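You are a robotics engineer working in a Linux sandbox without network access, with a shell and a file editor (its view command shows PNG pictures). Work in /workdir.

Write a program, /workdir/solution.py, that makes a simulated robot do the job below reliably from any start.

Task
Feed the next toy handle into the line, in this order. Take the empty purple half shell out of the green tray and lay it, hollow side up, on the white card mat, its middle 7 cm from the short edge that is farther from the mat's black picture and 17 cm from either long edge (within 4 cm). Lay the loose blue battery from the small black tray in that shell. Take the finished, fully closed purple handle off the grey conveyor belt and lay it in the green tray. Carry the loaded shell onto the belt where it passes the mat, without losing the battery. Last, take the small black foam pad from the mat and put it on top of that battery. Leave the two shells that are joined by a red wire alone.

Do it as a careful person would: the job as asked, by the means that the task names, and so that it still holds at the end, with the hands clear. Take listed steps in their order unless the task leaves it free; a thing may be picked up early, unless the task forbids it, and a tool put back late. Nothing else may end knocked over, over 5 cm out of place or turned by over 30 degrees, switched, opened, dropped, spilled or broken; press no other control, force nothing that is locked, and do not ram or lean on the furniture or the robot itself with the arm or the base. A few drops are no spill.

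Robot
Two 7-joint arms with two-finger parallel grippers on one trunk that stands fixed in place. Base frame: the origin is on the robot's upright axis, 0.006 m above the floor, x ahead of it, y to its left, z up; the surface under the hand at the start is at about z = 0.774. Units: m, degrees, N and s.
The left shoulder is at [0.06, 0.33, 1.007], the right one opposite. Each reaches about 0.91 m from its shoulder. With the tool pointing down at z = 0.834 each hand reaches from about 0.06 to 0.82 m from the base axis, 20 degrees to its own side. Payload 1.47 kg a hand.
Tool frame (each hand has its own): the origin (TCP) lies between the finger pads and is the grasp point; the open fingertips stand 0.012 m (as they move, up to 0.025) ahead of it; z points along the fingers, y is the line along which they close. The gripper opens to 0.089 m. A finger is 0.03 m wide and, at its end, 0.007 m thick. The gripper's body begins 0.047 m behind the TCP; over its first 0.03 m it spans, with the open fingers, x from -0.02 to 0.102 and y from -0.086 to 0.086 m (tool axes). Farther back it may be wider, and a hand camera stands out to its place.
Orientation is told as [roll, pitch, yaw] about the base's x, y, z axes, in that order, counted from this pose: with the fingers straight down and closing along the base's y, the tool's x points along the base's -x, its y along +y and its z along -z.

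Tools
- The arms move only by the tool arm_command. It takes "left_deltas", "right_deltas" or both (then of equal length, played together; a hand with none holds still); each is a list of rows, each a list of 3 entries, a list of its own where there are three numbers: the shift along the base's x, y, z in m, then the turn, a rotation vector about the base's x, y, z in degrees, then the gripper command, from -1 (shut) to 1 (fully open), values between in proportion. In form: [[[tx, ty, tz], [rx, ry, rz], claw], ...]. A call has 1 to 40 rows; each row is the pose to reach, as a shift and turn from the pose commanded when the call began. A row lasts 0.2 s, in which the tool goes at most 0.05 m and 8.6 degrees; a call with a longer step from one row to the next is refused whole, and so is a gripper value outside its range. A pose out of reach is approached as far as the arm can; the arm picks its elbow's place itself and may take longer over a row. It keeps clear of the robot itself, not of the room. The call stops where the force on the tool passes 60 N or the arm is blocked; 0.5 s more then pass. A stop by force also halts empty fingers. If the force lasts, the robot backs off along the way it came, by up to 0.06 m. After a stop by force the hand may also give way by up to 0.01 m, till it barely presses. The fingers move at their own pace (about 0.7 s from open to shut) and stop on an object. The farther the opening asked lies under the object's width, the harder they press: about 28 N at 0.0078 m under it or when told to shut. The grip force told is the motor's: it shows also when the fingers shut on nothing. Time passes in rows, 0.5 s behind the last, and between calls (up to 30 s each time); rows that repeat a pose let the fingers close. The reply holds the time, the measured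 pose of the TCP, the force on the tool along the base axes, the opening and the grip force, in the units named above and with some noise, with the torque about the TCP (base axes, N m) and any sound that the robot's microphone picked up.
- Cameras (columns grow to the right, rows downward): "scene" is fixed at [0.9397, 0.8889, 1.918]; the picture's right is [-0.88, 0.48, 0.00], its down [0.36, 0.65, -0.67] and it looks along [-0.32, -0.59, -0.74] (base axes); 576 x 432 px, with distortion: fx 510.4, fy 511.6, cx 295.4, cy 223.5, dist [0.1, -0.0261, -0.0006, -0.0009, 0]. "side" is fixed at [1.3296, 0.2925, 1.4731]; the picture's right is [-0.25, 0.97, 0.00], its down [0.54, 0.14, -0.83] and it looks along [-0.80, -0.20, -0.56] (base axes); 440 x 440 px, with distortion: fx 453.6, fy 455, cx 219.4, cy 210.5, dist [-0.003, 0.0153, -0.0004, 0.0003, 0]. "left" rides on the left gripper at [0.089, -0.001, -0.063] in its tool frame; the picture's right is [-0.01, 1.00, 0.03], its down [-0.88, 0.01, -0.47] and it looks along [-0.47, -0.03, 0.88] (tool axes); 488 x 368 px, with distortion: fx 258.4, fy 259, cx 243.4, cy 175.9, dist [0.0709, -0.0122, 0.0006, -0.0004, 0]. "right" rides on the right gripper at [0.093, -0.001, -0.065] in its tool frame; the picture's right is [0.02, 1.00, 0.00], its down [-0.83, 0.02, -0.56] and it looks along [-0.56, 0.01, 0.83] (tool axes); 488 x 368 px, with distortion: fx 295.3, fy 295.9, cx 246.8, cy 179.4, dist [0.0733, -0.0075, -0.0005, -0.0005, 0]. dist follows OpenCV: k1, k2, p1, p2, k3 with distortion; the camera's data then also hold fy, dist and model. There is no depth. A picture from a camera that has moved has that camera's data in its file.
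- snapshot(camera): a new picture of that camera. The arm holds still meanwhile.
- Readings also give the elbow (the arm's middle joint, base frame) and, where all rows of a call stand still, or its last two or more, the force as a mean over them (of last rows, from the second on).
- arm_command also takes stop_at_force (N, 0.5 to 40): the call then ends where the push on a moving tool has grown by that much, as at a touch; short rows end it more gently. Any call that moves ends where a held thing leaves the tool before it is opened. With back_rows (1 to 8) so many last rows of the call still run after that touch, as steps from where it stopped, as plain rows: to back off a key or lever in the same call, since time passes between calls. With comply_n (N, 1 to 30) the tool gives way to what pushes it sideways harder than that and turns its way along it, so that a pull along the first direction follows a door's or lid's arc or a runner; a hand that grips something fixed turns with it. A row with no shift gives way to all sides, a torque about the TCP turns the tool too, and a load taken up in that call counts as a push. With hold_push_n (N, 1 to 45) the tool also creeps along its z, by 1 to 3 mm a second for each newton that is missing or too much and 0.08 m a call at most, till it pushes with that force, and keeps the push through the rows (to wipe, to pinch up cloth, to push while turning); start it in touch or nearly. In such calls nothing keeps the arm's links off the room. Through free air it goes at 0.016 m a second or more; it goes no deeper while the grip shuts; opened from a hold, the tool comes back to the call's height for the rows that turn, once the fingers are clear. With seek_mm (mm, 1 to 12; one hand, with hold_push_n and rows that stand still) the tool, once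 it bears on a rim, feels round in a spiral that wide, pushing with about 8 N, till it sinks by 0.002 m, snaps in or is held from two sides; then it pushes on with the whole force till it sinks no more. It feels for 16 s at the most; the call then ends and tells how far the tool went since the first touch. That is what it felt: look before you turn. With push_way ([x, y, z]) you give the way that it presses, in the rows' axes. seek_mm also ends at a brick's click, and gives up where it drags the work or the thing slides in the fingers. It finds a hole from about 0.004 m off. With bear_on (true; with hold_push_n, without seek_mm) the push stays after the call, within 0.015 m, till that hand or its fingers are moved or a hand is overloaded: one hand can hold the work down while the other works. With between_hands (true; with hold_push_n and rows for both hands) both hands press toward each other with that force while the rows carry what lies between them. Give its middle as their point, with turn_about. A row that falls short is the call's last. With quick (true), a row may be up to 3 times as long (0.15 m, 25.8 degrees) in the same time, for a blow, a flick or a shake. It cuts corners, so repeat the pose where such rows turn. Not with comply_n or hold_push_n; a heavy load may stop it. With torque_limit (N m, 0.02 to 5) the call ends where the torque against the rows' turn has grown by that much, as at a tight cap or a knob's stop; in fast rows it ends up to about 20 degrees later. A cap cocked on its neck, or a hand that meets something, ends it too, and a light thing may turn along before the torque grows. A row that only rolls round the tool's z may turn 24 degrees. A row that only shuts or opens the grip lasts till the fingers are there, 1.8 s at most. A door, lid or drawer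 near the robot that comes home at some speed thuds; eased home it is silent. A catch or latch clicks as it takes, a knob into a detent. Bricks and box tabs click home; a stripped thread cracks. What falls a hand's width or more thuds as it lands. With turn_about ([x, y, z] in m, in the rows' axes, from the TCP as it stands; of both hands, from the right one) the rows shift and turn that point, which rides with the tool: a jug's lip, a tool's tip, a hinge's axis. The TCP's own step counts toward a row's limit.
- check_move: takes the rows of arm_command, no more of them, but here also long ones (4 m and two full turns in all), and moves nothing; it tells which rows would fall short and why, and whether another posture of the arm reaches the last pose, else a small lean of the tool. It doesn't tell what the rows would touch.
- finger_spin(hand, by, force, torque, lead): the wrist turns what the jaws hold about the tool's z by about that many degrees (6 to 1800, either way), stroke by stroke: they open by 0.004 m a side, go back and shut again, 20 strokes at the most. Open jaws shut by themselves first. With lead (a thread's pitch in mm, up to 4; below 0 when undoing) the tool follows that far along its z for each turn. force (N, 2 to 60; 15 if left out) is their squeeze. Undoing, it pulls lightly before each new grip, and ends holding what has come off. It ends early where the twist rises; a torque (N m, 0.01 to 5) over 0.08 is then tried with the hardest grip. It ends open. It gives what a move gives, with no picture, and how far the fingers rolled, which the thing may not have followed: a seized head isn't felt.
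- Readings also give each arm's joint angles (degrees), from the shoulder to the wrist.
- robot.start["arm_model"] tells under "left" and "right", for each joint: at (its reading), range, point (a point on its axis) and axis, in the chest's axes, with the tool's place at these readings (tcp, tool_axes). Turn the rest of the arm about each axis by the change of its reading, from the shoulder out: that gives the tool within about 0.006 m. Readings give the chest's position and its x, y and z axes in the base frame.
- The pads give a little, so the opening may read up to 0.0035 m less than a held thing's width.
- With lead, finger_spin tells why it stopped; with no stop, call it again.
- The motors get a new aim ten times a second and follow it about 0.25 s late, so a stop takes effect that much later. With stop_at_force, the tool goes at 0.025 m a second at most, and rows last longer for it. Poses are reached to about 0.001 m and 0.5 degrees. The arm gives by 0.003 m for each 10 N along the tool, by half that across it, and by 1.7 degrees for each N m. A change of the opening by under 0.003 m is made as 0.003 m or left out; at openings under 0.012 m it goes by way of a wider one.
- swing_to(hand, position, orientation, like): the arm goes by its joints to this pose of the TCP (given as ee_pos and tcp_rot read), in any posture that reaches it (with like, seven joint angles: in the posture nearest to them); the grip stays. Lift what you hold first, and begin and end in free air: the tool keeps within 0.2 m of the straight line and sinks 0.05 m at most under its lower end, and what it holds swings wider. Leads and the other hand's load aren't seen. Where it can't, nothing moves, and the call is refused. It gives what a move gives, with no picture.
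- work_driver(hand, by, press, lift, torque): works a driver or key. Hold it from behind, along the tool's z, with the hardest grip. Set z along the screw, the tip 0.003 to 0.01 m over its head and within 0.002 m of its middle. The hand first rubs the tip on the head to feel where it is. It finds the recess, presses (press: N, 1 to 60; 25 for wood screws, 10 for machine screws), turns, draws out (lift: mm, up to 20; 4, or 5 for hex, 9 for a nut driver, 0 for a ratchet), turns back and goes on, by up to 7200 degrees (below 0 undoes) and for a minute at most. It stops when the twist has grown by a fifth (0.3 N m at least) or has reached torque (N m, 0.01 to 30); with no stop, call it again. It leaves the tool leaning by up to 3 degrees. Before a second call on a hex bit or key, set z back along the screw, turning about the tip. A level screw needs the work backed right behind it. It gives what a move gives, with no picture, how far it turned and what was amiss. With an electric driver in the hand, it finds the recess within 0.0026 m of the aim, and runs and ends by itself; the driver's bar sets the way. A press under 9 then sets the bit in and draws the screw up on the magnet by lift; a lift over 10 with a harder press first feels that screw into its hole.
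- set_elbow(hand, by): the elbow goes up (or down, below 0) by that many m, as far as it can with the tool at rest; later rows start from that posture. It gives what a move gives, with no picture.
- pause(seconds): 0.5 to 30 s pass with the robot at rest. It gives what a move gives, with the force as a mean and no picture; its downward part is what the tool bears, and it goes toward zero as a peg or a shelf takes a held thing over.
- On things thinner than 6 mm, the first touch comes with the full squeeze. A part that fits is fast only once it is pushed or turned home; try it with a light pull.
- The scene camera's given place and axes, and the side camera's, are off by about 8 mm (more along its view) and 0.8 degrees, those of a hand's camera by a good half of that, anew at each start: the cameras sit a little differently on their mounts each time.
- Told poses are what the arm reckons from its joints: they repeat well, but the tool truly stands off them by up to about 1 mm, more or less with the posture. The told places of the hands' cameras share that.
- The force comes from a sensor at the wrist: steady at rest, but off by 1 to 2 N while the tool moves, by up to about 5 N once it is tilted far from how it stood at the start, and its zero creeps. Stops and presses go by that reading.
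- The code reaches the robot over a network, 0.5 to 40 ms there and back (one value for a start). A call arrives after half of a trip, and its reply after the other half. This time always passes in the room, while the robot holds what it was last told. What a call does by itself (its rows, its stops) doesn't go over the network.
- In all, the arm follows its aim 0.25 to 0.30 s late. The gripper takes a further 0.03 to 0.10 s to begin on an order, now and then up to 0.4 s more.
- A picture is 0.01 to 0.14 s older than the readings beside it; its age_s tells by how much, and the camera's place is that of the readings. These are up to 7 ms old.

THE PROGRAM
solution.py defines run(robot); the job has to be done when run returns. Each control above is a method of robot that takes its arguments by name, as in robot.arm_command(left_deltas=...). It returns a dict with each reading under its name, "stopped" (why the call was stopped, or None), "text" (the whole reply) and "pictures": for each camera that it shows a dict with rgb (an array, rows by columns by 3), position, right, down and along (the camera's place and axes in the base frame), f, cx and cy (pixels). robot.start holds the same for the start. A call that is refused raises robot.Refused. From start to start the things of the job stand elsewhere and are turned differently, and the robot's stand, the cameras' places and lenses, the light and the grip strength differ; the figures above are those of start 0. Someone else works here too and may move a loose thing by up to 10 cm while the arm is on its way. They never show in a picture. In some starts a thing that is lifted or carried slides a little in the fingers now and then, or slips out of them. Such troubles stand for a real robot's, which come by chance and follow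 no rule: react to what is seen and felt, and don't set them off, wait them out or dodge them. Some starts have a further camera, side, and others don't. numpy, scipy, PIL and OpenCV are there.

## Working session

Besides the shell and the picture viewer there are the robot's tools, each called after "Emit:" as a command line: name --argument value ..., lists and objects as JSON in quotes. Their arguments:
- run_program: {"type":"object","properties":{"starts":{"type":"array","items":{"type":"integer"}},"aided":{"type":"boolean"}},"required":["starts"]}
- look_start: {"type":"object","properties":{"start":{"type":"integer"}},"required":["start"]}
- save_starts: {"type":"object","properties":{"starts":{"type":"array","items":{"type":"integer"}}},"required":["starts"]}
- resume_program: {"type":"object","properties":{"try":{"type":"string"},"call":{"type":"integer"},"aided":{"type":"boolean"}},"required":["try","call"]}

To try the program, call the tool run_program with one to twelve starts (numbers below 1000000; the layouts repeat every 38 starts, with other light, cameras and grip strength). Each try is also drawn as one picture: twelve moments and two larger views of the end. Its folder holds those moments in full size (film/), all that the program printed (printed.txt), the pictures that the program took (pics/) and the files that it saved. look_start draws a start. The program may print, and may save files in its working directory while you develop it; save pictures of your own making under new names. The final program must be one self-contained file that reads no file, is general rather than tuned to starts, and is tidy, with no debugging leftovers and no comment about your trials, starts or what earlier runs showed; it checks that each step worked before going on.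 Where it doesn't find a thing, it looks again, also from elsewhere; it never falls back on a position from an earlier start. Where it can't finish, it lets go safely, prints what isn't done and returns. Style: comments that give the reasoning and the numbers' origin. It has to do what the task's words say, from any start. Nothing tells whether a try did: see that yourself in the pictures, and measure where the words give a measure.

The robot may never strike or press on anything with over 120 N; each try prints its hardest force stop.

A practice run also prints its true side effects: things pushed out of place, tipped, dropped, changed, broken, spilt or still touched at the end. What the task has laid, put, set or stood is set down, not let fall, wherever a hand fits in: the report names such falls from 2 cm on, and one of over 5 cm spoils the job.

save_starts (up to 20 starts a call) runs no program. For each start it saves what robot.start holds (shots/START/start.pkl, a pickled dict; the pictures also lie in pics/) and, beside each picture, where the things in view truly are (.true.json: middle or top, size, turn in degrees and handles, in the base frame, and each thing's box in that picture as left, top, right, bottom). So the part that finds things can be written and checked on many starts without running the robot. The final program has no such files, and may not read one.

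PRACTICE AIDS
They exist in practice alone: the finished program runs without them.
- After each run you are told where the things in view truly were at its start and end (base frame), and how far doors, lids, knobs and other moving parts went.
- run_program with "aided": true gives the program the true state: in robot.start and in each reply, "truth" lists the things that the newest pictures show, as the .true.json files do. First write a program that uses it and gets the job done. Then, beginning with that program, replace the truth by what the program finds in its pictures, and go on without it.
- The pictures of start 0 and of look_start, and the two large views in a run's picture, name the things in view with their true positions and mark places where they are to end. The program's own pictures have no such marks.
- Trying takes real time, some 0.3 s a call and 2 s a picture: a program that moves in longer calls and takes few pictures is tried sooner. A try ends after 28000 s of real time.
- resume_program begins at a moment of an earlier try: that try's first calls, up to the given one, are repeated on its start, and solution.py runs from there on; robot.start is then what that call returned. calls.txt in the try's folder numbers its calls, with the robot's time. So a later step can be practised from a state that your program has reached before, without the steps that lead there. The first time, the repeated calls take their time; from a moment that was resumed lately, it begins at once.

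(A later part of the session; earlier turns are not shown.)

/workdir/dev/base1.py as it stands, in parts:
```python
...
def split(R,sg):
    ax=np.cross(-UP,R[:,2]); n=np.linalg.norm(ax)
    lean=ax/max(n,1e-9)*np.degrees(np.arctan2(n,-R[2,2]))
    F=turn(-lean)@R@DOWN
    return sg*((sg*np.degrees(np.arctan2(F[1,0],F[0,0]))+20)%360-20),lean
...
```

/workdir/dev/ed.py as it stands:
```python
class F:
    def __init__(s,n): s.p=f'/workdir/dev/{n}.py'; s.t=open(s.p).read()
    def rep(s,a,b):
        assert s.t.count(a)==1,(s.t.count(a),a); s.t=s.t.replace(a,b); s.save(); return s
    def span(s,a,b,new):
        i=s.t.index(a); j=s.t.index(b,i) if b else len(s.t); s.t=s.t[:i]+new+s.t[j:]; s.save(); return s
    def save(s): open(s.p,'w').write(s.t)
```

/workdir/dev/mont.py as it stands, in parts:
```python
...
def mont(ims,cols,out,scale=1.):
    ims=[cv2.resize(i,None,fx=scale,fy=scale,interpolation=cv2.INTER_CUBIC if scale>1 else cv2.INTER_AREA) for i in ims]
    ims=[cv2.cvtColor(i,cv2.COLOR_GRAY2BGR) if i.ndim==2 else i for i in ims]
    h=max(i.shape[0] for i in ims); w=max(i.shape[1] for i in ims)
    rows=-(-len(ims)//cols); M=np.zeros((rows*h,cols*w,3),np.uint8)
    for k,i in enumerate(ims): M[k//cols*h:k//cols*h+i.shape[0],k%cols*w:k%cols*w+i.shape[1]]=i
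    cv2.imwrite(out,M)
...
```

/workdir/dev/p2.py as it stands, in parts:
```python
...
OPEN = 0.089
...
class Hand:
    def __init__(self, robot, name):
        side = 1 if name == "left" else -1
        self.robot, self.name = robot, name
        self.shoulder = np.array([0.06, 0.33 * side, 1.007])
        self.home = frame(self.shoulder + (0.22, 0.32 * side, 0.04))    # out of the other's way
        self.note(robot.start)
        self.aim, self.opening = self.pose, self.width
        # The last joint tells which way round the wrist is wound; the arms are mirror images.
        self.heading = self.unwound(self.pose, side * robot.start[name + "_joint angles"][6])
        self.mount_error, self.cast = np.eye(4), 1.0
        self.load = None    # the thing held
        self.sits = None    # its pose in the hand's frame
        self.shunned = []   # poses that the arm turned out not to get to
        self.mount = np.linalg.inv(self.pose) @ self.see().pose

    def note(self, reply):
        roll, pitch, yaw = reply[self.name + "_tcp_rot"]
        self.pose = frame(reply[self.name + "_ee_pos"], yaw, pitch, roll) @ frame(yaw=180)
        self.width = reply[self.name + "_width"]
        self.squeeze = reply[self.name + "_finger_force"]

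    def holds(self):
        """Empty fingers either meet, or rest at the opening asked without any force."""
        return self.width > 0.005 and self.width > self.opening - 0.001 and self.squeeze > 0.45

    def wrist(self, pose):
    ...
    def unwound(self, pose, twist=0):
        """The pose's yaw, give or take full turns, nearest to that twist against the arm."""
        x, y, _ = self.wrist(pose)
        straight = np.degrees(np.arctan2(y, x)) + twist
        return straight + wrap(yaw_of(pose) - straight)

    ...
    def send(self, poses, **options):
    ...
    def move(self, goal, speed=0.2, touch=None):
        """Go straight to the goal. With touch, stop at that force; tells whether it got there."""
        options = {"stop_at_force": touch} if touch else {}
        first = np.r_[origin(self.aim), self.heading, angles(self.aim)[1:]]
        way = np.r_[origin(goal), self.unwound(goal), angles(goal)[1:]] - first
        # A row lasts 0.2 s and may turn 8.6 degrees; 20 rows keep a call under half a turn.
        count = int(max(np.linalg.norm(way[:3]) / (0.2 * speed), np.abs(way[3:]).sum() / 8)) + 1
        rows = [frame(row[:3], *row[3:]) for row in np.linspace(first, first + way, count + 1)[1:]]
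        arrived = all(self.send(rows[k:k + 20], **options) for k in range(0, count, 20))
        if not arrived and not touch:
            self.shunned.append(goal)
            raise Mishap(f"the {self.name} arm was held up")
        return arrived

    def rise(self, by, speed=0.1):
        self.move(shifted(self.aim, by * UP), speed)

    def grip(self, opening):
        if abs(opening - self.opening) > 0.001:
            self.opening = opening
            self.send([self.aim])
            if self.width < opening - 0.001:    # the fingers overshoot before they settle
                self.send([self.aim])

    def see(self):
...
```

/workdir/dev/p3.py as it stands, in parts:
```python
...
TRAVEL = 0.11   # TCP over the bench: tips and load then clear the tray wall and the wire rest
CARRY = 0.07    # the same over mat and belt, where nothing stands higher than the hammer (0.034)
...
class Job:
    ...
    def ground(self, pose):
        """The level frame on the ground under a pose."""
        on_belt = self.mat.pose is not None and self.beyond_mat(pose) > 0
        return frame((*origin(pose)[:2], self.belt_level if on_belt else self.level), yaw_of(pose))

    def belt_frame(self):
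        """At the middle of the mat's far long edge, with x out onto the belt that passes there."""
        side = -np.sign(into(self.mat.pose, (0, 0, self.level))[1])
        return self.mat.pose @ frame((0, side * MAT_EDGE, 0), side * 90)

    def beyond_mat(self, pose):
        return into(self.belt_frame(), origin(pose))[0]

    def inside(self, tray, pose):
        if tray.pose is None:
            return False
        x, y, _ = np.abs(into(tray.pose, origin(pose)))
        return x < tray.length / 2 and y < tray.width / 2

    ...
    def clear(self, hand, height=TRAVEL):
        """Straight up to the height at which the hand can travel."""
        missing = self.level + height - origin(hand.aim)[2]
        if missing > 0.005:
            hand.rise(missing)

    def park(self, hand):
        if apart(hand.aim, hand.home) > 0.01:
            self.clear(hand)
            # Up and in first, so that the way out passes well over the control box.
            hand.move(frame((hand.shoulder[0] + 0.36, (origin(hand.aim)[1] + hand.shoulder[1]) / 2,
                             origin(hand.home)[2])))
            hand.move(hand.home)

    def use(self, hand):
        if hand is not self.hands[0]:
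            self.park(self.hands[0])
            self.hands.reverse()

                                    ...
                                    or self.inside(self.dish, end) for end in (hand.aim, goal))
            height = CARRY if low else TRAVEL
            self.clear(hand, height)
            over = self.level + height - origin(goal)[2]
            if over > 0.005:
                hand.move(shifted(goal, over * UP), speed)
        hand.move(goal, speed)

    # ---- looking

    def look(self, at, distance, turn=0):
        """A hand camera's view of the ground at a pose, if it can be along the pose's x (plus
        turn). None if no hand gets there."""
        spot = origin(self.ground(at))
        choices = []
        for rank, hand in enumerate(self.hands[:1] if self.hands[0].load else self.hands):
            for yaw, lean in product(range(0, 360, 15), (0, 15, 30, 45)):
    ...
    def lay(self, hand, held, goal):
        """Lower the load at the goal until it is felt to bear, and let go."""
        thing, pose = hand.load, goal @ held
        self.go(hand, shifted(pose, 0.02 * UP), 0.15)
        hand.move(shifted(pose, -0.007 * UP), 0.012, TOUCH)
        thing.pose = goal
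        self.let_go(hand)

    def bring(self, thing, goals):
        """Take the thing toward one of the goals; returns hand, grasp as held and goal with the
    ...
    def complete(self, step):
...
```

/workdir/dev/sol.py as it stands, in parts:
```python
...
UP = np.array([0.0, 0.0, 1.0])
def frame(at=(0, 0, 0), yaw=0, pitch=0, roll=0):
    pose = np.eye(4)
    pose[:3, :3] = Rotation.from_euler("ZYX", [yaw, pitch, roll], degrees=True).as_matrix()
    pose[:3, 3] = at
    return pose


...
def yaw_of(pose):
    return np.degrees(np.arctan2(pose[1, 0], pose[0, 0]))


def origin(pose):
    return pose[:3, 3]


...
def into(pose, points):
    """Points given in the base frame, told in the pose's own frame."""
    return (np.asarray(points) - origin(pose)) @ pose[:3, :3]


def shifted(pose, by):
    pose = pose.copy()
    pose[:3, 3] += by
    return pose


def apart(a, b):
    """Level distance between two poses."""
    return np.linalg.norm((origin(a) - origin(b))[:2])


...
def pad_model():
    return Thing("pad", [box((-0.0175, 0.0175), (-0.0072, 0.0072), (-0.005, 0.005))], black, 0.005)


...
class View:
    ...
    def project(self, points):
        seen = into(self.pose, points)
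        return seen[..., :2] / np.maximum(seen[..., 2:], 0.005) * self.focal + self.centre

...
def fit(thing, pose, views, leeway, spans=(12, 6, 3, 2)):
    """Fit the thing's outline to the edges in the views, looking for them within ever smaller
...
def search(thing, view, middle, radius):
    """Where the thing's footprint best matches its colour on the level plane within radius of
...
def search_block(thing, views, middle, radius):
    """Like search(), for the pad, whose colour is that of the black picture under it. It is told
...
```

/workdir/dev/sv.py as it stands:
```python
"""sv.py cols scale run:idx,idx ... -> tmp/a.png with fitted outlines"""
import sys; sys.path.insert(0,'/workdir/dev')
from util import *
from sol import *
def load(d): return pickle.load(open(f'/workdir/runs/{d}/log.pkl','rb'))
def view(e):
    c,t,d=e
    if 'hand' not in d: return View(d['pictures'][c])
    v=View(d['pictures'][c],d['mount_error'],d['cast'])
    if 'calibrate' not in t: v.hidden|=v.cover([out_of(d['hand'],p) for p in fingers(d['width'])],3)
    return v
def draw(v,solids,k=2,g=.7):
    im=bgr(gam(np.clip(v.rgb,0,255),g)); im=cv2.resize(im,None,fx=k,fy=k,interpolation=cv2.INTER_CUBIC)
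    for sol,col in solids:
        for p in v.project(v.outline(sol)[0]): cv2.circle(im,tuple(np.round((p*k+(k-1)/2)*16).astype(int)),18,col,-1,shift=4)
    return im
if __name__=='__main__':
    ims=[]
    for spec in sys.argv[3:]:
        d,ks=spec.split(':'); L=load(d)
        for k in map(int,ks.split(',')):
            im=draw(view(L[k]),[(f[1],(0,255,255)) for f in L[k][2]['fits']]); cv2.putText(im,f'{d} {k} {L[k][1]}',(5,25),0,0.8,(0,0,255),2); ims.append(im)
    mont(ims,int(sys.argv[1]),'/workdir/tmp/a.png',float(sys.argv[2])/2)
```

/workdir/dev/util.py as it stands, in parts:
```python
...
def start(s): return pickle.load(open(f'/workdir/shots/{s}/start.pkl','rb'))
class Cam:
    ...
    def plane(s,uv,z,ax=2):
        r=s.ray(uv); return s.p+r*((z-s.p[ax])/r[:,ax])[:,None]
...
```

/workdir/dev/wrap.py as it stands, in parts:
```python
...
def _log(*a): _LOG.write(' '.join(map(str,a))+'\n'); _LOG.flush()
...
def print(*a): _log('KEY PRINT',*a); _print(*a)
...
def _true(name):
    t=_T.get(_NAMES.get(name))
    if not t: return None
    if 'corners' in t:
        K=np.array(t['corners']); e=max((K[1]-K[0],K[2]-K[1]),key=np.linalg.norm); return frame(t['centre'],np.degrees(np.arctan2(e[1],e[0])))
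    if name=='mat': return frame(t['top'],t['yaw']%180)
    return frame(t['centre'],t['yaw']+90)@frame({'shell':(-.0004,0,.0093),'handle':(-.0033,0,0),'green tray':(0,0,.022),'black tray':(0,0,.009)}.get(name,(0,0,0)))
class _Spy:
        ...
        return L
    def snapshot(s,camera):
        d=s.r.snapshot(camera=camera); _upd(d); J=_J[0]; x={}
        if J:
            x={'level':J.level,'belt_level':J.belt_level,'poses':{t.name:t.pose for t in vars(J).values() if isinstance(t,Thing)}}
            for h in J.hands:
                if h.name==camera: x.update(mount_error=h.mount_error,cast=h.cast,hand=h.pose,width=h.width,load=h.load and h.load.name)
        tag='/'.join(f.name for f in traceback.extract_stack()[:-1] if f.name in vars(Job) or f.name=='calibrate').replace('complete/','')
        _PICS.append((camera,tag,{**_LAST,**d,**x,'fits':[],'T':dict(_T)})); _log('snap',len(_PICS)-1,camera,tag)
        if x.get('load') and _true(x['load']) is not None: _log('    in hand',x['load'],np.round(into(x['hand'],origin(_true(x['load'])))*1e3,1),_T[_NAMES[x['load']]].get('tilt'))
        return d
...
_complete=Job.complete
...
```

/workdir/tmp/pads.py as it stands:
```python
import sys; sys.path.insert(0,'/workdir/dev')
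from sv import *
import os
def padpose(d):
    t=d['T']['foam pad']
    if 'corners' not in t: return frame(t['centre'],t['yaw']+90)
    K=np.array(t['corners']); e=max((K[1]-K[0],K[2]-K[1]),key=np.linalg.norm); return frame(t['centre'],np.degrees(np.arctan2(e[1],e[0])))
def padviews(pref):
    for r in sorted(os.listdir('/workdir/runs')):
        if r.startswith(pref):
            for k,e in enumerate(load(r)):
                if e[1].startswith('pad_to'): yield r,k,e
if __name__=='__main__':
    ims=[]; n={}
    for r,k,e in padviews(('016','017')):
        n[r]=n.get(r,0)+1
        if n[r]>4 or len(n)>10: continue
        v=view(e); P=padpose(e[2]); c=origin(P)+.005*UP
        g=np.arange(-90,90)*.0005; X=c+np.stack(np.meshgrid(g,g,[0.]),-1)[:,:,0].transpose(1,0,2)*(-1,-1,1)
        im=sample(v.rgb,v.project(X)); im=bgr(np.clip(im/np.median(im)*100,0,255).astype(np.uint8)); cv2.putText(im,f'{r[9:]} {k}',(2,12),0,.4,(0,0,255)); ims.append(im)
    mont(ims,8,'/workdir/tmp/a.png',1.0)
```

```bash
cd /workdir; cat > dev/jq.py <<'EOF'
import sys,re,os,numpy as np
def rows(r):
    for l in open(f'/workdir/runs/{r}/log.txt'):
        m=re.match(r'  ([lr]) ([\d.]+) n \d+ \[([^]]*)\] \[([^]]*)\].* q \[([^]]*)\]',l)
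        if m: yield m[1],float(m[2]),np.array(eval(m[3])),np.array(m[4].split(),int),np.array(m[5].split(),int)
if __name__=='__main__':
  for r in sorted(os.listdir('/workdir/runs')):
    if r.startswith(tuple(sys.argv[1:])):
        R=list(rows(r)); o=[r]
        for h in 'lr':
            Q=np.array([x[4] for x in R if x[0]==h]); o+=[h,' '.join('%d:%d'%(a,b) for a,b in zip(Q.min(0),Q.max(0)))]
        print(*o)
EOF
python3 dev/jq.py 018 020; python3 - <<'EOF'
import sys; sys.path.insert(0,'dev')
from jq import *
last=None
for h,t,p,a,q in rows('020_start2010'):
    if t<165 and (last is None or np.linalg.norm(p-last)>.07): print(h,t,np.round(p,2),a[:2],q); last=p
EOF
```

```text
018_start1000 l -8:60 -26:54 -44:15 54:149 -18:13 34:88 -80:130 r 15:54 -46:29 -57:19 89:167 -37:3 17:90 -75:51
018_start1001 l -41:61 -42:66 -56:63 54:145 -40:12 29:91 -74:126 r 3:35 -40:20 -51:14 116:150 -25:-3 41:84 -37:52
018_start1002 l 17:156 -66:55 -133:-2 52:153 -56:36 35:104 -29:128 r 14:51 -49:36 -58:25 78:162 -39:4 15:92 -40:51
018_start1003 l -37:78 -29:61 -47:20 62:134 -21:25 30:91 -64:118 r 25:87 -72:48 -57:-4 81:152 -56:15 14:112 -57:43
018_start1004 l -18:73 -25:56 -42:15 55:146 -35:21 34:88 -66:131 r 16:46 -41:30 -56:15 88:161 -33:6 20:87 -42:58
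018_start1005 l -4:28 -25:14 -42:16 96:131 -17:2 35:87 -40:46 r 17:58 -45:19 -57:-4 109:164 -36:6 32:89 -29:47
020_start1005 l -17:73 -26:59 -43:16 55:146 -37:8 32:87 -79:130 r 24:57 -53:27 -58:-2 96:164 -43:22 29:95 -42:47
020_start2006 l -160:37 -78:98 -33:151 63:169 -66:49 34:120 -97:167 r -5:35 -29:31 -47:26 99:138 -20:5 49:82 -40:57
020_start2007 l 0:79 -34:62 -52:-2 56:132 -26:32 36:89 -80:121 r 7:38 -35:42 -53:24 71:162 -27:0 12:83 -35:52
020_start2008 l -79:63 -39:60 -52:55 56:127 -32:30 18:95 -76:132 r -38:51 -38:70 -55:28 53:169 -30:38 -44:85 -51:40
020_start2009 l -13:74 -30:55 -50:3 59:139 -23:29 36:90 -74:122 r 30:64 -58:38 -58:-6 78:163 -47:17 36:99 -40:47
020_start2010 l 30:176 -98:8 -135:-25 54:138 -103:6 36:143 -18:90 r 6:37 -32:41 -51:30 71:147 -24:1 17:83 -40:50
020_start2011 l 7:176 -88:50 -131:2 61:136 -94:10 34:128 -104:109 r 14:129 -40:65 -153:0 66:150 -32:53 29:86 -138:44
020_start2012 l -45:63 -42:57 -56:38 54:146 -46:14 32:90 -81:123 r 28:60 -50:26 -58:-9 108:147 -40:5 43:92 -20:48
l 4.9 [0.42 0.26 1.05] [-23   0] [ 54 -27 -34 124 -15  79   2]
l 9.1 [0.28 0.65 1.05] [0 0] [ 30 -51 -58 118 -41  94 -18]
r 13.9 [ 0.42 -0.21  1.04] [24  0] [ 22 -19  -4 124  -1  76  -5]
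r 18.5 [ 0.28 -0.65  1.05] [0 0] [  6 -30 -49 121 -22  81 -35]
l 21.9 [0.51 0.25 1.11] [5 0] [ 54  -5 -42  97  -3  86  17]
l 24.4 [0.41 0.09 0.88] [7 0] [ 59  -3 -25 134  -2  48  42]
l 32.5 [0.41 0.09 0.81] [7 0] [ 64   8 -30 138   6  36  36]
l 35.2 [0.41 0.09 0.9 ] [7 0] [ 64  -4 -29 134  -3  50  43]
l 37.5 [0.51 0.28 1.12] [7 0] [ 54  -6 -44  96  -4  88  17]
l 40.5 [0.42 0.3  1.05] [0 0] [ 51 -30 -37 126 -18  80  21]
l 43.4 [0.28 0.65 1.05] [0 0] [ 33 -54 -58 118 -43  96 -16]
r 48.2 [0.41 0.09 0.9 ] [7 0] [ 34  20  19 104  -8  57  48]
r 55.9 [0.41 0.09 0.81] [7 0] [ 37  27  15 109 -10  45  50]
r 58.6 [0.41 0.09 0.9 ] [7 0] [ 36  20  16 104  -6  57  48]
r 61.7 [ 0.54 -0.3   1.01] [0 0] [  8   1  -4 109   0  70   3]
r 64.5 [ 0.55 -0.3   1.08] [0 0] [ 8  3 -4 94  0 83  3]
r 66.1 [ 0.52 -0.23  0.97] [0 0] [ 12   0   0 116   0  64  12]
r 67.3 [ 0.5  -0.24  0.9 ] [ -1 -15] [ 12  -7   1 142  -6  31  19]
r 74.2 [ 0.5  -0.24  0.83] [ -1 -15] [ 11   3   1 145 -11  18  23]
r 82.1 [ 0.51 -0.28  0.97] [-1  0] [  7  -3  -2 119   0  63   6]
r 84.9 [ 0.49 -0.27  0.9 ] [2 0] [  8  -1  -1 131   0  50   5]
r 90.7 [ 0.49 -0.27  0.81] [2 0] [  8   8   0 135   0  36   6]
r 93.6 [ 0.49 -0.27  0.9 ] [2 0] [  8  -1   0 131   0  50   6]
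r 96.9 [0.42 0.09 0.9 ] [8 0] [ 33  20  18 104  -7  57  47]
r 101.2 [0.42 0.09 0.81] [8 0] [ 34  28  17 108 -11  46  49]
r 105.2 [0.42 0.09 0.9 ] [8 0] [ 33  20  18 104  -7  57  47]
r 106.4 [0.44 0.08 0.97] [8 0] [32 18 18 95 -6 69 43]
r 109.5 [ 0.48 -0.11  0.99] [0 0] [ 18   0  10 113   0  67  28]
r 111.2 [ 0.41 -0.04  0.92] [25  0] [ 24   0  16 126   0  54  14]
r 116.8 [ 0.41 -0.03  0.83] [30  0] [ 25  10  16 129  -4  41  14]
r 124.9 [ 0.41 -0.05  0.92] [7 0] [ 26   0  13 126   0  54  32]
r 132.8 [ 0.41 -0.04  0.81] [7 0] [ 26  12  13 130  -4  38  36]
r 137.0 [0.43 0.09 0.87] [8 0] [ 35  23  16 104  -8  54  46]
r 147.1 [0.42 0.11 0.97] [98  0] [ 26  22  30  90 -12  71 -40]
r 152.3 [0.69 0.1  0.96] [ 30 -30] [ 29  41   8  71 -12  38  11]
r 154.9 [ 0.42 -0.11  1.05] [0 0] [ 26 -12   4 116   1  75  30]
r 158.5 [ 0.28 -0.65  1.05] [0 0] [  9 -32 -51 120 -24  82 -33]
l 163.1 [0.73 0.16 0.9 ] [ 30 -15] [ 170  -51 -134   70  -51   68   70]
```

```bash
cd /workdir/dev; python3 - <<'EOF'
from ed import F
p=F('p2')
p.rep('''        return self.width > 0.005 and self.width > self.opening - 0.001 and self.squeeze > 0.45
''','''        return self.width > 0.002 and self.squeeze > 0.45

    def wound(self):
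        """Where the upper arm passes the upright, the first and third joints may wind against each
        other by half a turn, which leaves the first one near its end at 175 degrees."""
        return abs(self.joints[0]) > 120 or abs(self.joints[2]) > 90
''')
p.rep('''            if self.width < opening - 0.001:    # the fingers overshoot before they settle
                self.send([self.aim])
''','')
p.rep('''        self.squeeze = reply[self.name + "_finger_force"]
''','''        self.squeeze = reply[self.name + "_finger_force"]
        self.joints = reply[self.name + "_joint angles"]
''')
p.rep('side * robot.start[name + "_joint angles"][6]','side * self.joints[6]')
p.rep('''        self.note(robot.start)
''','''        self.ready = frame(self.shoulder + (0.44, 0, 0.04))             # the upper arm is upright
        self.note(robot.start)
''')
p.rep('''            self.shunned.append(goal)
''','''            if not self.wound():
                self.shunned.append(goal)
''')
p.rep('''    def rise(self''','''    def unwind(self):
        """Swing to the ready pose in the plain posture, with the whole arm in one upright plane."""
        self.note(self.robot.swing_to(hand=self.name, position=origin(self.ready).tolist(),
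                                      orientation=[0, 0, 0], like=[0, 0, 0, 100, 0, 80, 0]))
        self.aim, self.heading = self.pose, yaw_of(self.pose)
        if np.linalg.norm(origin(self.pose) - origin(self.ready)) < 0.005:
            self.aim = self.ready

    def rise(self''')
p=F('p3')
p.span('    def use(self','    # ---- looking','''    def travel(self, hand, goal, speed):
        """Up, across and down to a pose in free air; a short way is gone straight."""
        if apart(hand.aim, goal) > 0.02 or abs(hand.unwound(goal) - hand.heading) > 15:
            low = hand.load and all(self.beyond_mat(end) > 0 or self.inside(self.mat, end)
                                    or self.inside(self.dish, end) for end in (hand.aim, goal))
            height = CARRY if low else TRAVEL
            self.clear(hand, height)
            over = self.level + height - origin(goal)[2]
            if over > 0.005:
                hand.move(shifted(goal, over * UP), speed)
        hand.move(goal, speed)

    def straighten(self, hand):
        self.travel(hand, hand.ready, 0.2)
        hand.unwind()

    def go(self, hand, goal, speed=0.2):
        """Travel, with the other arm out of the way, and so that an empty hand gets there in a
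        posture from which it can go on."""
        if hand is not self.hands[0]:
            self.park(self.hands[0])
            self.hands.reverse()
        if apart(hand.aim, hand.home) < 0.01:
            hand.unwind()
        self.travel(hand, goal, speed)
        if hand.wound() and not hand.load:
            self.straighten(hand)
            self.travel(hand, goal, speed)

''')
p.rep('''            self.clear(hand)
        except''','''            self.clear(hand)
            if hand.wound():
                self.straighten(hand)
        except''')
w=F('wrap')
w.rep('''    def snapshot(s''','''    def swing_to(s,**kw):
        L=s.r.swing_to(**kw); h=kw['hand']; _log('  swing',_LAST[h+'_joint angles'],'->',L['time'],L[h+'_ee_pos'],L[h+'_joint angles'],'KEY '+L['stopped'] if L['stopped'] else ''); _LAST.update(L); return L
    def snapshot(s''')
EOF
./mk wrap; cd ..; python3 - <<'EOF'
import sys; sys.path.insert(0,'tmp')
from pads import *
L=load('020_start2006'); pad=pad_model(); ims=[]
for k in range(34,60):
    c,t,d=L[k]; v=view(L[k]); P=padpose(L[-1][2]); px=v.project(origin(P))
    if 20<px[0]<468 and 20<px[1]<340:
        f=search_block(pad,[v],origin(P),.1); g=search(pad,v,origin(P),.1)
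        print(k,c,t[15:],np.round(px),'block',['%.2f %d'%(m,apart(p,P)*1e3) for m,p in f],'col',['%.2f %d'%(m,apart(p,P)*1e3) for m,p in g], 'q %.2f'%fit(pad,P,[v],np.array([0.01, 0.01, 0.0003, 10, 0.2, 0.5]))[1])
        if len(ims)<3: ims.append(draw(v,[],1))
print(L[-1][2]['T']['foam pad'])
mont(ims,3,'tmp/a.png',1)
EOF
```

```text
1146 dev/sol.py
34 left pad_on_shell/find/look [238. 188.] block ['0.11 3', '0.04 68', '0.03 64'] col ['0.32 9', '0.29 10', '0.28 98'] q 0.41
44 left find/wide_views/look [375. 104.] block ['0.27 2', '0.05 50', '0.02 32'] col ['0.57 76', '0.56 62', '0.54 64'] q 0.30
49 side find/wide_views/fixed_views [345. 248.] block ['0.00 108', '0.00 88', '0.00 125'] col ['0.23 35', '0.22 8', '0.22 74'] q 0.64
50 left pad_on_shell/find/look [239. 188.] block ['0.15 2', '0.03 76', '0.02 63'] col ['0.32 8', '0.29 104', '0.29 11'] q 0.45
58 left find/wide_views/look [376. 104.] block ['0.31 2', '0.05 49', '0.03 14'] col ['0.57 75', '0.56 62', '0.55 64'] q 0.35
59 left find/look [268. 152.] block ['0.34 2', '0.03 18', '0.02 50'] col ['0.36 78', '0.36 70', '0.36 61'] q 0.27
{'name': 'foam pad', 'centre': [0.64, 0.333, 0.796], 'corners': [[0.658, 0.334, 0.79], [0.654, 0.344, 0.803], [0.621, 0.332, 0.803], [0.625, 0.321, 0.79]], 'top_z': 0.804}
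```

View /workdir/tmp/a.png

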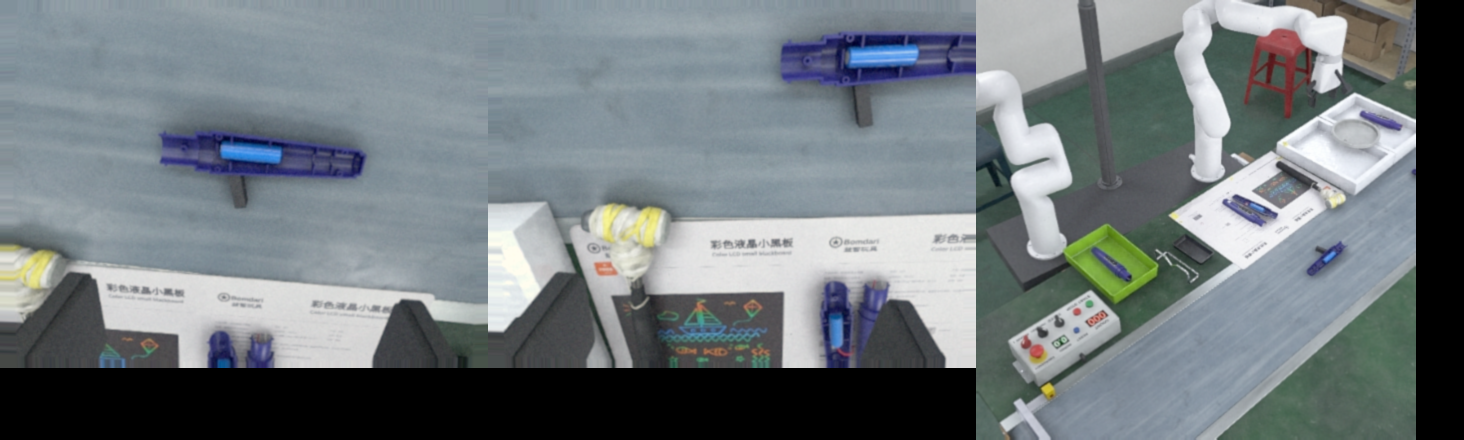

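```bash
cd /workdir/dev; python3 - <<'EOF'
from ed import F
w=F('wrap')
w.rep("    _J[0]=self; r=_complete(self,step);","""    pickle.dump({'time':_LAST['time'],'cams':list(self.robot.start['pictures']),'poses':{k:t.pose for k,t in vars(self).items() if isinstance(t,Thing)},'vars':{k:v for k,v in vars(self).items() if isinstance(v,(float,bool,np.ndarray))},
      'hands':[(h.name,{k:getattr(h,k) for k in('mount_error','cast','aim','opening','heading')}) for h in self.hands]},open(f'state_{step.__name__.strip("<>")}.pkl','wb'))
    _J[0]=self; r=_complete(self,step);""")
EOF
cat > res.py <<'EOF'
"""res.py run step -> dev/resume.py; prints the call to resume from"""
import sys,pickle,base64
r,step=sys.argv[1:3]; b=open(f'/workdir/runs/{r}/state_{step}.pkl','rb').read(); t=pickle.loads(b)['time']
C=[l.split() for l in open(f'/workdir/runs/{r}/calls.txt') if l[0].isdigit()]
print('call',min((c for c in C if c[3]!='snapshot'),key=lambda c:abs(float(c[1])-t))[0])
open('/workdir/dev/resume.py','w').write(f'''
import base64
_S=pickle.loads(base64.b64decode({base64.b64encode(b)!r}))
def _job(robot):
    robot.start={{**robot.pause(seconds=0.5),'pictures':dict.fromkeys(_S['cams'])}}; _LAST.update(robot.start)
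    j=Job(robot); vars(j).update(_S['vars']); H={{h.name:h for h in j.hands}}; j.hands=[H[n] for n,_ in _S['hands']]
    for n,d in _S['hands']: vars(H[n]).update(d)
    for k,p in _S['poses'].items(): getattr(j,k).pose=p
    _J[0]=j; return j
def _run(robot):
    j=_job(robot); names=['shell_to_mat','battery_to_shell','handle_to_tray','shell_to_belt','pad_to_battery']
    for n in names[names.index({step!r}):]:
        if not j.complete(getattr(j,n)): break
    j.park(j.hands[0])
''')
EOF
./mk wrap
```

```text
1146 dev/sol.py
```

Emit:
run_program --starts '[2010,2011]' --aided true

```text
start 2010: the program ran to its end; ended at 23 s after 25 calls; force stops 0; side effects: none; picture: runs/021_start2010/film.png
truly, at the start (base frame, m): spare back shell middle [0.491, -0.221, 0.794], turned -91.0 degrees; card mat top [0.386, 0.275, 0.786], turned -82.0 degrees; spare battery middle [0.412, -0.031, 0.793], turned -60.0 degrees; finished handle number eleven middle [0.74, 0.159, 0.8], turned -60.0 degrees; shell tray top [0.476, -0.279, 0.786], turned -91.0 degrees; conveyor belt top [0.714, 0.261, 0.783], turned -84.0 degrees; foam pad middle [0.42, 0.372, 0.792]; wire tool rest middle [0.468, -0.124, 0.811], turned -78.0 degrees; toy handle number one power button middle [0.42, 0.205, 0.809], slid to -0.0 (shut 0.0, open 0.001); toy handle number one mode button middle [0.405, 0.202, 0.808], slid to -0.0 (shut 0.0, open 0.001); toy handle number one plus button middle [0.392, 0.2, 0.808], slid to -0.0 (shut 0.0, open 0.001); small parts tray middle [0.435, -0.038, 0.793], turned -83.0 degrees; toy handle number one minus button middle [0.379, 0.197, 0.807], slid to -0.0 (shut 0.0, open 0.001); front shell middle [0.398, 0.201, 0.797], turned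 -79.0 degrees; battery middle [0.408, 0.248, 0.797], turned -75.0 degrees; battery lead middle [0.372, 0.219, 0.796]
truly, at the end (base frame, m): spare back shell middle [0.491, -0.221, 0.794], turned -91.0 degrees; card mat top [0.386, 0.275, 0.786], turned -82.0 degrees; spare battery middle [0.412, -0.031, 0.793], turned -60.0 degrees; finished handle number eleven middle [0.74, 0.159, 0.8], turned -60.0 degrees; shell tray top [0.476, -0.279, 0.786], turned -91.0 degrees; conveyor belt top [0.714, 0.261, 0.783], turned -84.0 degrees; foam pad middle [0.42, 0.372, 0.792]; battery middle [0.408, 0.248, 0.797], turned -75.0 degrees; toy handle number one power button middle [0.42, 0.205, 0.809], slid to -0.0 (shut 0.0, open 0.001); toy handle number one mode button middle [0.405, 0.202, 0.808], slid to -0.0 (shut 0.0, open 0.001); toy handle number one middle [0.396, 0.245, 0.793], turned -75.0 degrees; padded hammer middle [0.414, 0.472, 0.803], turned 6.0 degrees; toy handle number one plus button middle [0.392, 0.2, 0.808], slid to -0.0 (shut 0.0, open 0.001); front shell middle [0.398, 0.201, 0.797], turned -79.0 degrees; toy handle number one minus button middle [0.379, 0.197, 0.807], slid to -0.0 (shut 0.0, open 0.001); direction switch middle [0.496, -0.564, 0.857], turned to -30.0 degrees (shut -30.0, open 30.0)
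truly, parts that move: toy handle number one power button slides from 0 (shut) to 1 (open) mm: -0 at the start, -0 to -0 on the way, -0 at the end; toy handle number one mode button slides from 0 (shut) to 1 (open) mm: -0 at the start, -0 to -0 on the way, -0 at the end; toy handle number one plus button slides from 0 (shut) to 1 (open) mm: -0 at the start, -0 to -0 on the way, -0 at the end; toy handle number one minus button slides from 0 (shut) to 1 (open) mm: -0 at the start, -0 to -0 on the way, -0 at the end; start button slides from 0 (shut) to 4 (open) mm: -0 at the start, -0 to -0 on the way, -0 at the end; stop button slides from 0 (shut) to 4 (open) mm: -0 at the start, -0 to -0 on the way, -0 at the end; direction switch turns from -30 (shut) to 30 (open) degrees: -30 at the start, -30 to -30 on the way, -30 at the end; speed dial turns from -90 (shut) to 90 (open) degrees: 0 at the start, 0 to 0 on the way, 0 at the end
Trying again: row 1 steps farther than a row can; nothing moved
Trying again: row 1 steps farther than a row can; nothing moved
Trying again: row 1 steps farther than a row can; nothing moved
Trying again: row 1 steps farther than a row can; nothing moved
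Trying again: row 1 steps farther than a row can; nothing moved
Trying again: row 1 steps farther than a row can; nothing moved
Trying again: row 1 steps farther than a row can; nothing moved
Trying again: row 1 steps farther than a row can; nothing moved
Trying again: row 1 steps farther than a row can; nothing moved
Trying again: row 1 steps farther than a row can; nothing moved
Trying again: row 1 steps farther than a row can; nothing moved
Trying again: row 1 steps farther than a row can; nothing moved
Trying again: row 1 steps farther than a row can; nothing moved
Trying again: row 1 steps farther than a row can; nothing moved
Not done: find the mat and the green tray; lay the empty shell on the mat; lay the battery in the shell; lay the finished handle in the green tray; carry the loaded shell onto the belt; put the foam pad on the battery

start 2011: the program ran to its end; ended at 23 s after 25 calls; force stops 0; side effects: none; picture: runs/021_start2011/film.png
truly, at the start (base frame, m): spare back shell middle [0.365, -0.327, 0.786], turned 99.0 degrees; card mat top [0.415, 0.307, 0.778], turned -84.0 degrees; spare battery middle [0.439, -0.015, 0.785], turned 73.0 degrees; finished handle number eleven middle [0.776, 0.202, 0.792], turned -69.0 degrees; shell tray top [0.37, -0.267, 0.778], turned 99.0 degrees; conveyor belt top [0.743, 0.287, 0.775], turned -85.0 degrees; foam pad middle [0.451, 0.403, 0.784]; toy handle number one mode button middle [0.432, 0.234, 0.8], slid to -0.0 (shut 0.0, open 0.001); toy handle number one plus button middle [0.419, 0.232, 0.8], slid to -0.0 (shut 0.0, open 0.001); toy handle number one power button middle [0.447, 0.236, 0.801], slid to -0.0 (shut 0.0, open 0.001); toy handle number one minus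 button middle [0.406, 0.23, 0.799], slid to -0.0 (shut 0.0, open 0.001); front shell middle [0.425, 0.233, 0.789], turned -81.0 degrees; wire tool rest middle [0.484, -0.093, 0.803], turned -75.0 degrees; battery lead middle [0.4, 0.251, 0.788]; battery middle [0.436, 0.28, 0.789], turned -77.0 degrees; toy handle number one middle [0.425, 0.277, 0.785], turned -77.0 degrees
truly, at the end (base frame, m): spare back shell middle [0.365, -0.327, 0.786], turned 99.0 degrees; card mat top [0.415, 0.307, 0.778], turned -84.0 degrees; spare battery middle [0.439, -0.015, 0.785], turned 73.0 degrees; finished handle number eleven middle [0.776, 0.202, 0.792], turned -69.0 degrees; shell tray top [0.37, -0.267, 0.778], turned 99.0 degrees; conveyor belt top [0.743, 0.287, 0.775], turned -85.0 degrees; foam pad middle [0.451, 0.403, 0.784]; toy handle number one power button middle [0.447, 0.236, 0.801], slid to -0.0 (shut 0.0, open 0.001); battery middle [0.436, 0.28, 0.789], turned -77.0 degrees; toy handle number one mode button middle [0.432, 0.234, 0.8], slid to -0.0 (shut 0.0, open 0.001); toy handle number one middle [0.425, 0.277, 0.785], turned -77.0 degrees; toy handle number one plus button middle [0.419, 0.232, 0.8], slid to -0.0 (shut 0.0, open 0.001); toy handle number one minus button middle [0.406, 0.23, 0.799], slid to -0.0 (shut 0.0, open 0.001); front shell middle [0.425, 0.233, 0.789], turned -81.0 degrees; battery lead middle [0.4, 0.251, 0.788]; padded hammer middle [0.447, 0.504, 0.795], turned 5.0 degrees
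truly, parts that move: toy handle number one mode button slides from 0 (shut) to 1 (open) mm: -0 at the start, -0 to -0 on the way, -0 at the end; toy handle number one plus button slides from 0 (shut) to 1 (open) mm: -0 at the start, -0 to -0 on the way, -0 at the end; toy handle number one power button slides from 0 (shut) to 1 (open) mm: -0 at the start, -0 to -0 on the way, -0 at the end; toy handle number one minus button slides from 0 (shut) to 1 (open) mm: -0 at the start, -0 to -0 on the way, -0 at the end; start button slides from 0 (shut) to 4 (open) mm: -0 at the start, -0 to -0 on the way, -0 at the end; stop button slides from 0 (shut) to 4 (open) mm: -0 at the start, -0 to -0 on the way, -0 at the end; speed dial turns from -90 (shut) to 90 (open) degrees: 0 at the start, 0 to 0 on the way, 0 at the end; main switch turns from -45 (shut) to 45 (open) degrees: 45 at the start, 45 to 45 on the way, 45 at the end
Trying again: row 1 steps farther than a row can; nothing moved
Trying again: row 1 steps farther than a row can; nothing moved
Trying again: row 1 steps farther than a row can; nothing moved
Trying again: row 1 steps farther than a row can; nothing moved
Trying again: row 1 steps farther than a row can; nothing moved
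Trying again: row 1 steps farther than a row can; nothing moved
Trying again: row 1 steps farther than a row can; nothing moved
Trying again: row 1 steps farther than a row can; nothing moved
Trying again: row 1 steps farther than a row can; nothing moved
Trying again: row 1 steps farther than a row can; nothing moved
Trying again: row 1 steps farther than a row can; nothing moved
Trying again: row 1 steps farther than a row can; nothing moved
Trying again: row 1 steps farther than a row can; nothing moved
Trying again: row 1 steps farther than a row can; nothing moved
Not done: find the mat and the green tray; lay the empty shell on the mat; lay the battery in the shell; lay the finished handle in the green tray; carry the loaded shell onto the belt; put the foam pad on the battery
```

```bash
cd /workdir; dev/key; python3 dev/jq.py 021; grep -h swing runs/021*/log.txt; cat > dev/x2.py <<'EOF'
def _run(robot):
    j=_job(robot); M=j.mat.pose; B=j.belt_frame(); S=j.ground(j.shell.pose); s=np.sign(into(M,origin(B))[1])
    spots=[(M@frame((-.15,0,0),20),0,0),(M@frame((.02,s*.135,0),0),0,0),(M@frame((.1,s*.068,0),50),0,0),(B@frame((.06,.1,0),70),0,0),(S@frame((0,.035,0),10),0,0),(S@frame((-.045,0,.02),0),0,0),
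       (M@frame((.1,0,0),60),.06,60),(M@frame((.12,s*.03,0),120),.06,60),(M@frame((-.17,0,0),60),.06,60),(B@frame((.2,-.15,0),0),.06,60),(B@frame((.1,-.15,0),30),.06,60)]
    def true():
        t=_T['foam pad']; return frame(t['centre'],yaw_of(_true('pad')))
    j.look(M@frame((.1,0,0)),.3)
    for goal,h,roll in spots:
        j.pad.pose=true(); j.still_there=lambda *a:True
        hand,held,goal=j.bring(j.pad,[goal])
        if h:
            j.go(hand,shifted(goal@held,h*UP)); hand.move(hand.aim@frame(roll=roll)); hand.load=None; hand.grip(OPEN); hand.move(shifted(goal@held,.1*UP))
        else: j.lay(hand,held,goal)
        j.look(frame(origin(goal)+(.03,.04,0)),.285); _log('KEY',_T['foam pad']['centre'],_T['foam pad']['top_z'])
        for t in (0,90): j.look(true(),.2,t)
def _judge(s): pass
EOF
python3 dev/res.py 021_start2010 pad_to_battery; dev/mk wrap resume x2
```

```text
== 021_start2010: survey:F@22 <lambda>:F@22 
12:KEY PRINT Trying again: row 1 steps farther than a row can; nothing moved
13:KEY PRINT Trying again: row 1 steps farther than a row can; nothing moved
14:KEY PRINT Trying again: row 1 steps farther than a row can; nothing moved
15:KEY PRINT Trying again: row 1 steps farther than a row can; nothing moved
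16:KEY PRINT Trying again: row 1 steps farther than a row can; nothing moved
17:KEY PRINT Trying again: row 1 steps farther than a row can; nothing moved
18:KEY PRINT Trying again: row 1 steps farther than a row can; nothing moved
20:KEY PRINT Trying again: row 1 steps farther than a row can; nothing moved
== 021_start2011: survey:F@22 <lambda>:F@22 
12:KEY PRINT Trying again: row 1 steps farther than a row can; nothing moved
13:KEY PRINT Trying again: row 1 steps farther than a row can; nothing moved
14:KEY PRINT Trying again: row 1 steps farther than a row can; nothing moved
15:KEY PRINT Trying again: row 1 steps farther than a row can; nothing moved
16:KEY PRINT Trying again: row 1 steps farther than a row can; nothing moved
17:KEY PRINT Trying again: row 1 steps farther than a row can; nothing moved
18:KEY PRINT Trying again: row 1 steps farther than a row can; nothing moved
20:KEY PRINT Trying again: row 1 steps farther than a row can; nothing moved
021_start2010 l 30:54 -51:-26 -58:-30 118:125 -41:-13 78:94 -18:23 r 6:22 -30:-19 -49:-4 121:124 -22:-1 76:81 -35:17
021_start2011 l 7:23 -31:-21 -50:-7 121:125 -23:-3 76:81 -34:15 r 20:38 -40:-21 -56:-15 120:124 -32:-6 76:86 -26:21
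  swing [30.3, -50.7, -57.9, 118.3, -41.0, 93.6, -18.1] -> 22.3 [0.5005, 0.33, 1.0471] [-109.1, -68.8, 59.9, 106.3, 59.3, 110.3, 133.0] 
  swing [7.2, -30.8, -49.6, 120.7, -23.2, 81.0, -34.4] -> 22.8 [0.4997, 0.3302, 1.0464] [-109.3, -69.2, 59.7, 106.4, 59.5, 110.6, 133.0] 
1146 dev/sol.pyTraceback (most recent call last):
  File "/workdir/dev/res.py", line 3, in <module>
    r,step=sys.argv[1:3]; b=open(f'/workdir/runs/{r}/state_{step}.pkl','rb').read(); t=pickle.loads(b)['time']
                            ~~~~^^^^^^^^^^^^^^^^^^^^^^^^^^^^^^^^^^^^^^^^^^^^
FileNotFoundError: [Errno 2] No such file or directory: '/workdir/runs/021_start2010/state_pad_to_battery.pkl'
cat: dev/resume.py: No such file or directory
```

```bash
cd /workdir/dev; python3 - <<'EOF'
from ed import F
F('p2').rep('orientation=[0, 0, 0]','orientation=[0, 0, 180]').span('''        self.aim, self.heading = self.pose, yaw_of(self.pose)''','''    def rise(''','''        arrived = np.abs(self.pose - self.ready).max() < 0.015
        self.aim = self.ready if arrived else self.pose
        self.heading = yaw_of(self.aim)

''')
EOF
./mk wrap
```

```text
1146 dev/sol.py
```

Emit:
run_program --starts '[2010,2011]' --aided true

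```text
start 2010: the program ran to its end; ended at 277 s after 183 calls; force stops 0; side effects: none; picture: runs/022_start2010/film.png
truly, at the start (base frame, m): spare back shell middle [0.491, -0.221, 0.794], turned -91.0 degrees; card mat top [0.386, 0.275, 0.786], turned -82.0 degrees; spare battery middle [0.412, -0.031, 0.793], turned -60.0 degrees; finished handle number eleven middle [0.74, 0.159, 0.8], turned -60.0 degrees; shell tray top [0.476, -0.279, 0.786], turned -91.0 degrees; conveyor belt top [0.714, 0.261, 0.783], turned -84.0 degrees; foam pad middle [0.42, 0.372, 0.792]; wire tool rest middle [0.468, -0.124, 0.811], turned -78.0 degrees; toy handle number one power button middle [0.42, 0.205, 0.809], slid to -0.0 (shut 0.0, open 0.001); toy handle number one mode button middle [0.405, 0.202, 0.808], slid to -0.0 (shut 0.0, open 0.001); toy handle number one plus button middle [0.392, 0.2, 0.808], slid to -0.0 (shut 0.0, open 0.001); small parts tray middle [0.435, -0.038, 0.793], turned -83.0 degrees; toy handle number one minus button middle [0.379, 0.197, 0.807], slid to -0.0 (shut 0.0, open 0.001); front shell middle [0.398, 0.201, 0.797], turned -79.0 degrees; battery middle [0.408, 0.248, 0.797], turned -75.0 degrees; battery lead middle [0.372, 0.219, 0.796]
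truly, at the end (base frame, m): spare back shell middle [0.712, 0.269, 0.791], turned 7.0 degrees; card mat top [0.386, 0.275, 0.786], turned -82.0 degrees; spare battery middle [0.71, 0.279, 0.793], turned 7.0 degrees; finished handle number eleven middle [0.478, -0.281, 0.803], turned -105.0 degrees; shell tray top [0.476, -0.279, 0.786], turned -91.0 degrees; conveyor belt top [0.714, 0.261, 0.783], turned -84.0 degrees; foam pad middle [0.707, 0.282, 0.805]; crumpled wad of tape middle [0.231, 0.533, 0.837], turned -12.0 degrees; round parts dish middle [0.34, 0.787, 0.843], turned -84.0 degrees; foam tray middle [0.356, 0.666, 0.81], turned -81.0 degrees; direction switch middle [0.496, -0.564, 0.857], turned to -30.0 degrees (shut -30.0, open 30.0); flat strip of tape middle [0.235, 0.505, 0.786], turned -99.0 degrees; speed dial middle [0.491, -0.514, 0.857], turned to 0.0 degrees (shut -90.0, open 90.0); stop button middle [0.486, -0.46, 0.852], slid to -0.0 (shut 0.0, open 0.004); reset button middle [0.54, -0.49, 0.852], slid to -0.0 (shut 0.0, open 0.004); start button middle [0.482, -0.42, 0.852], slid to -0.0 (shut 0.0, open 0.004)
truly, parts that move: toy handle number one power button slides from 0 (shut) to 1 (open) mm: -0 at the start, -0 to -0 on the way, -0 at the end; toy handle number one mode button slides from 0 (shut) to 1 (open) mm: -0 at the start, -0 to -0 on the way, -0 at the end; toy handle number one plus button slides from 0 (shut) to 1 (open) mm: -0 at the start, -0 to -0 on the way, -0 at the end; toy handle number one minus button slides from 0 (shut) to 1 (open) mm: -0 at the start, -0 to -0 on the way, -0 at the end; start button slides from 0 (shut) to 4 (open) mm: -0 at the start, -0 to -0 on the way, -0 at the end; stop button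 slides from 0 (shut) to 4 (open) mm: -0 at the start, -0 to -0 on the way, -0 at the end; direction switch turns from -30 (shut) to 30 (open) degrees: -30 at the start, -30 to -30 on the way, -30 at the end; speed dial turns from -90 (shut) to 90 (open) degrees: 0 at the start, 0 to 0 on the way, 0 at the end
All steps are done.

start 2011: the program ran to its end; ended at 303 s after 185 calls; force stops 0; side effects: none; picture: runs/022_start2011/film.png
truly, at the start (base frame, m): spare back shell middle [0.365, -0.327, 0.786], turned 99.0 degrees; card mat top [0.415, 0.307, 0.778], turned -84.0 degrees; spare battery middle [0.439, -0.015, 0.785], turned 73.0 degrees; finished handle number eleven middle [0.776, 0.202, 0.792], turned -69.0 degrees; shell tray top [0.37, -0.267, 0.778], turned 99.0 degrees; conveyor belt top [0.743, 0.287, 0.775], turned -85.0 degrees; foam pad middle [0.451, 0.403, 0.784]; toy handle number one mode button middle [0.432, 0.234, 0.8], slid to -0.0 (shut 0.0, open 0.001); toy handle number one plus button middle [0.419, 0.232, 0.8], slid to -0.0 (shut 0.0, open 0.001); toy handle number one power button middle [0.447, 0.236, 0.801], slid to -0.0 (shut 0.0, open 0.001); toy handle number one minus button middle [0.406, 0.23, 0.799], slid to -0.0 (shut 0.0, open 0.001); front shell middle [0.425, 0.233, 0.789], turned -81.0 degrees; wire tool rest middle [0.484, -0.093, 0.803], turned -75.0 degrees; battery lead middle [0.4, 0.251, 0.788]; battery middle [0.436, 0.28, 0.789], turned -77.0 degrees; toy handle number one middle [0.425, 0.277, 0.785], turned -77.0 degrees
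truly, at the end (base frame, m): spare back shell middle [0.734, 0.345, 0.783], turned 6.0 degrees; card mat top [0.415, 0.307, 0.778], turned -84.0 degrees; spare battery middle [0.733, 0.354, 0.785], turned 6.0 degrees; finished handle number eleven middle [0.375, -0.267, 0.795], turned -82.0 degrees; shell tray top [0.37, -0.267, 0.778], turned 99.0 degrees; conveyor belt top [0.743, 0.287, 0.775], turned -85.0 degrees; foam pad middle [0.73, 0.358, 0.797]; crumpled wad of tape middle [0.265, 0.567, 0.829], turned -13.0 degrees; foam tray middle [0.392, 0.698, 0.802], turned -82.0 degrees; round parts dish middle [0.379, 0.82, 0.835], turned -85.0 degrees; flat strip of tape middle [0.268, 0.539, 0.778], turned -100.0 degrees; main switch middle [0.513, -0.584, 0.849], turned to 45.0 degrees (shut -45.0, open 45.0); direction switch middle [0.509, -0.534, 0.849], turned to -30.0 degrees (shut -30.0, open 30.0); speed dial middle [0.505, -0.484, 0.849], turned to 0.0 degrees (shut -90.0, open 90.0); emergency stop knob middle [0.563, -0.575, 0.86], slid to 0.0 (shut 0.0, open 0.008); stop button middle [0.501, -0.429, 0.844], slid to -0.0 (shut 0.0, open 0.004)
truly, parts that move: toy handle number one mode button slides from 0 (shut) to 1 (open) mm: -0 at the start, -0 to -0 on the way, -0 at the end; toy handle number one plus button slides from 0 (shut) to 1 (open) mm: -0 at the start, -0 to -0 on the way, -0 at the end; toy handle number one power button slides from 0 (shut) to 1 (open) mm: -0 at the start, -0 to -0 on the way, -0 at the end; toy handle number one minus button slides from 0 (shut) to 1 (open) mm: -0 at the start, -0 to -0 on the way, -0 at the end; start button slides from 0 (shut) to 4 (open) mm: -0 at the start, -0 to -0 on the way, -0 at the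 end; stop button slides from 0 (shut) to 4 (open) mm: -0 at the start, -0 to -0 on the way, -0 at the end; speed dial turns from -90 (shut) to 90 (open) degrees: 0 at the start, 0 to 0 on the way, 0 at the end; main switch turns from -45 (shut) to 45 (open) degrees: 45 at the start, 45 to 45 on the way, 45 at the end
All steps are done.
```

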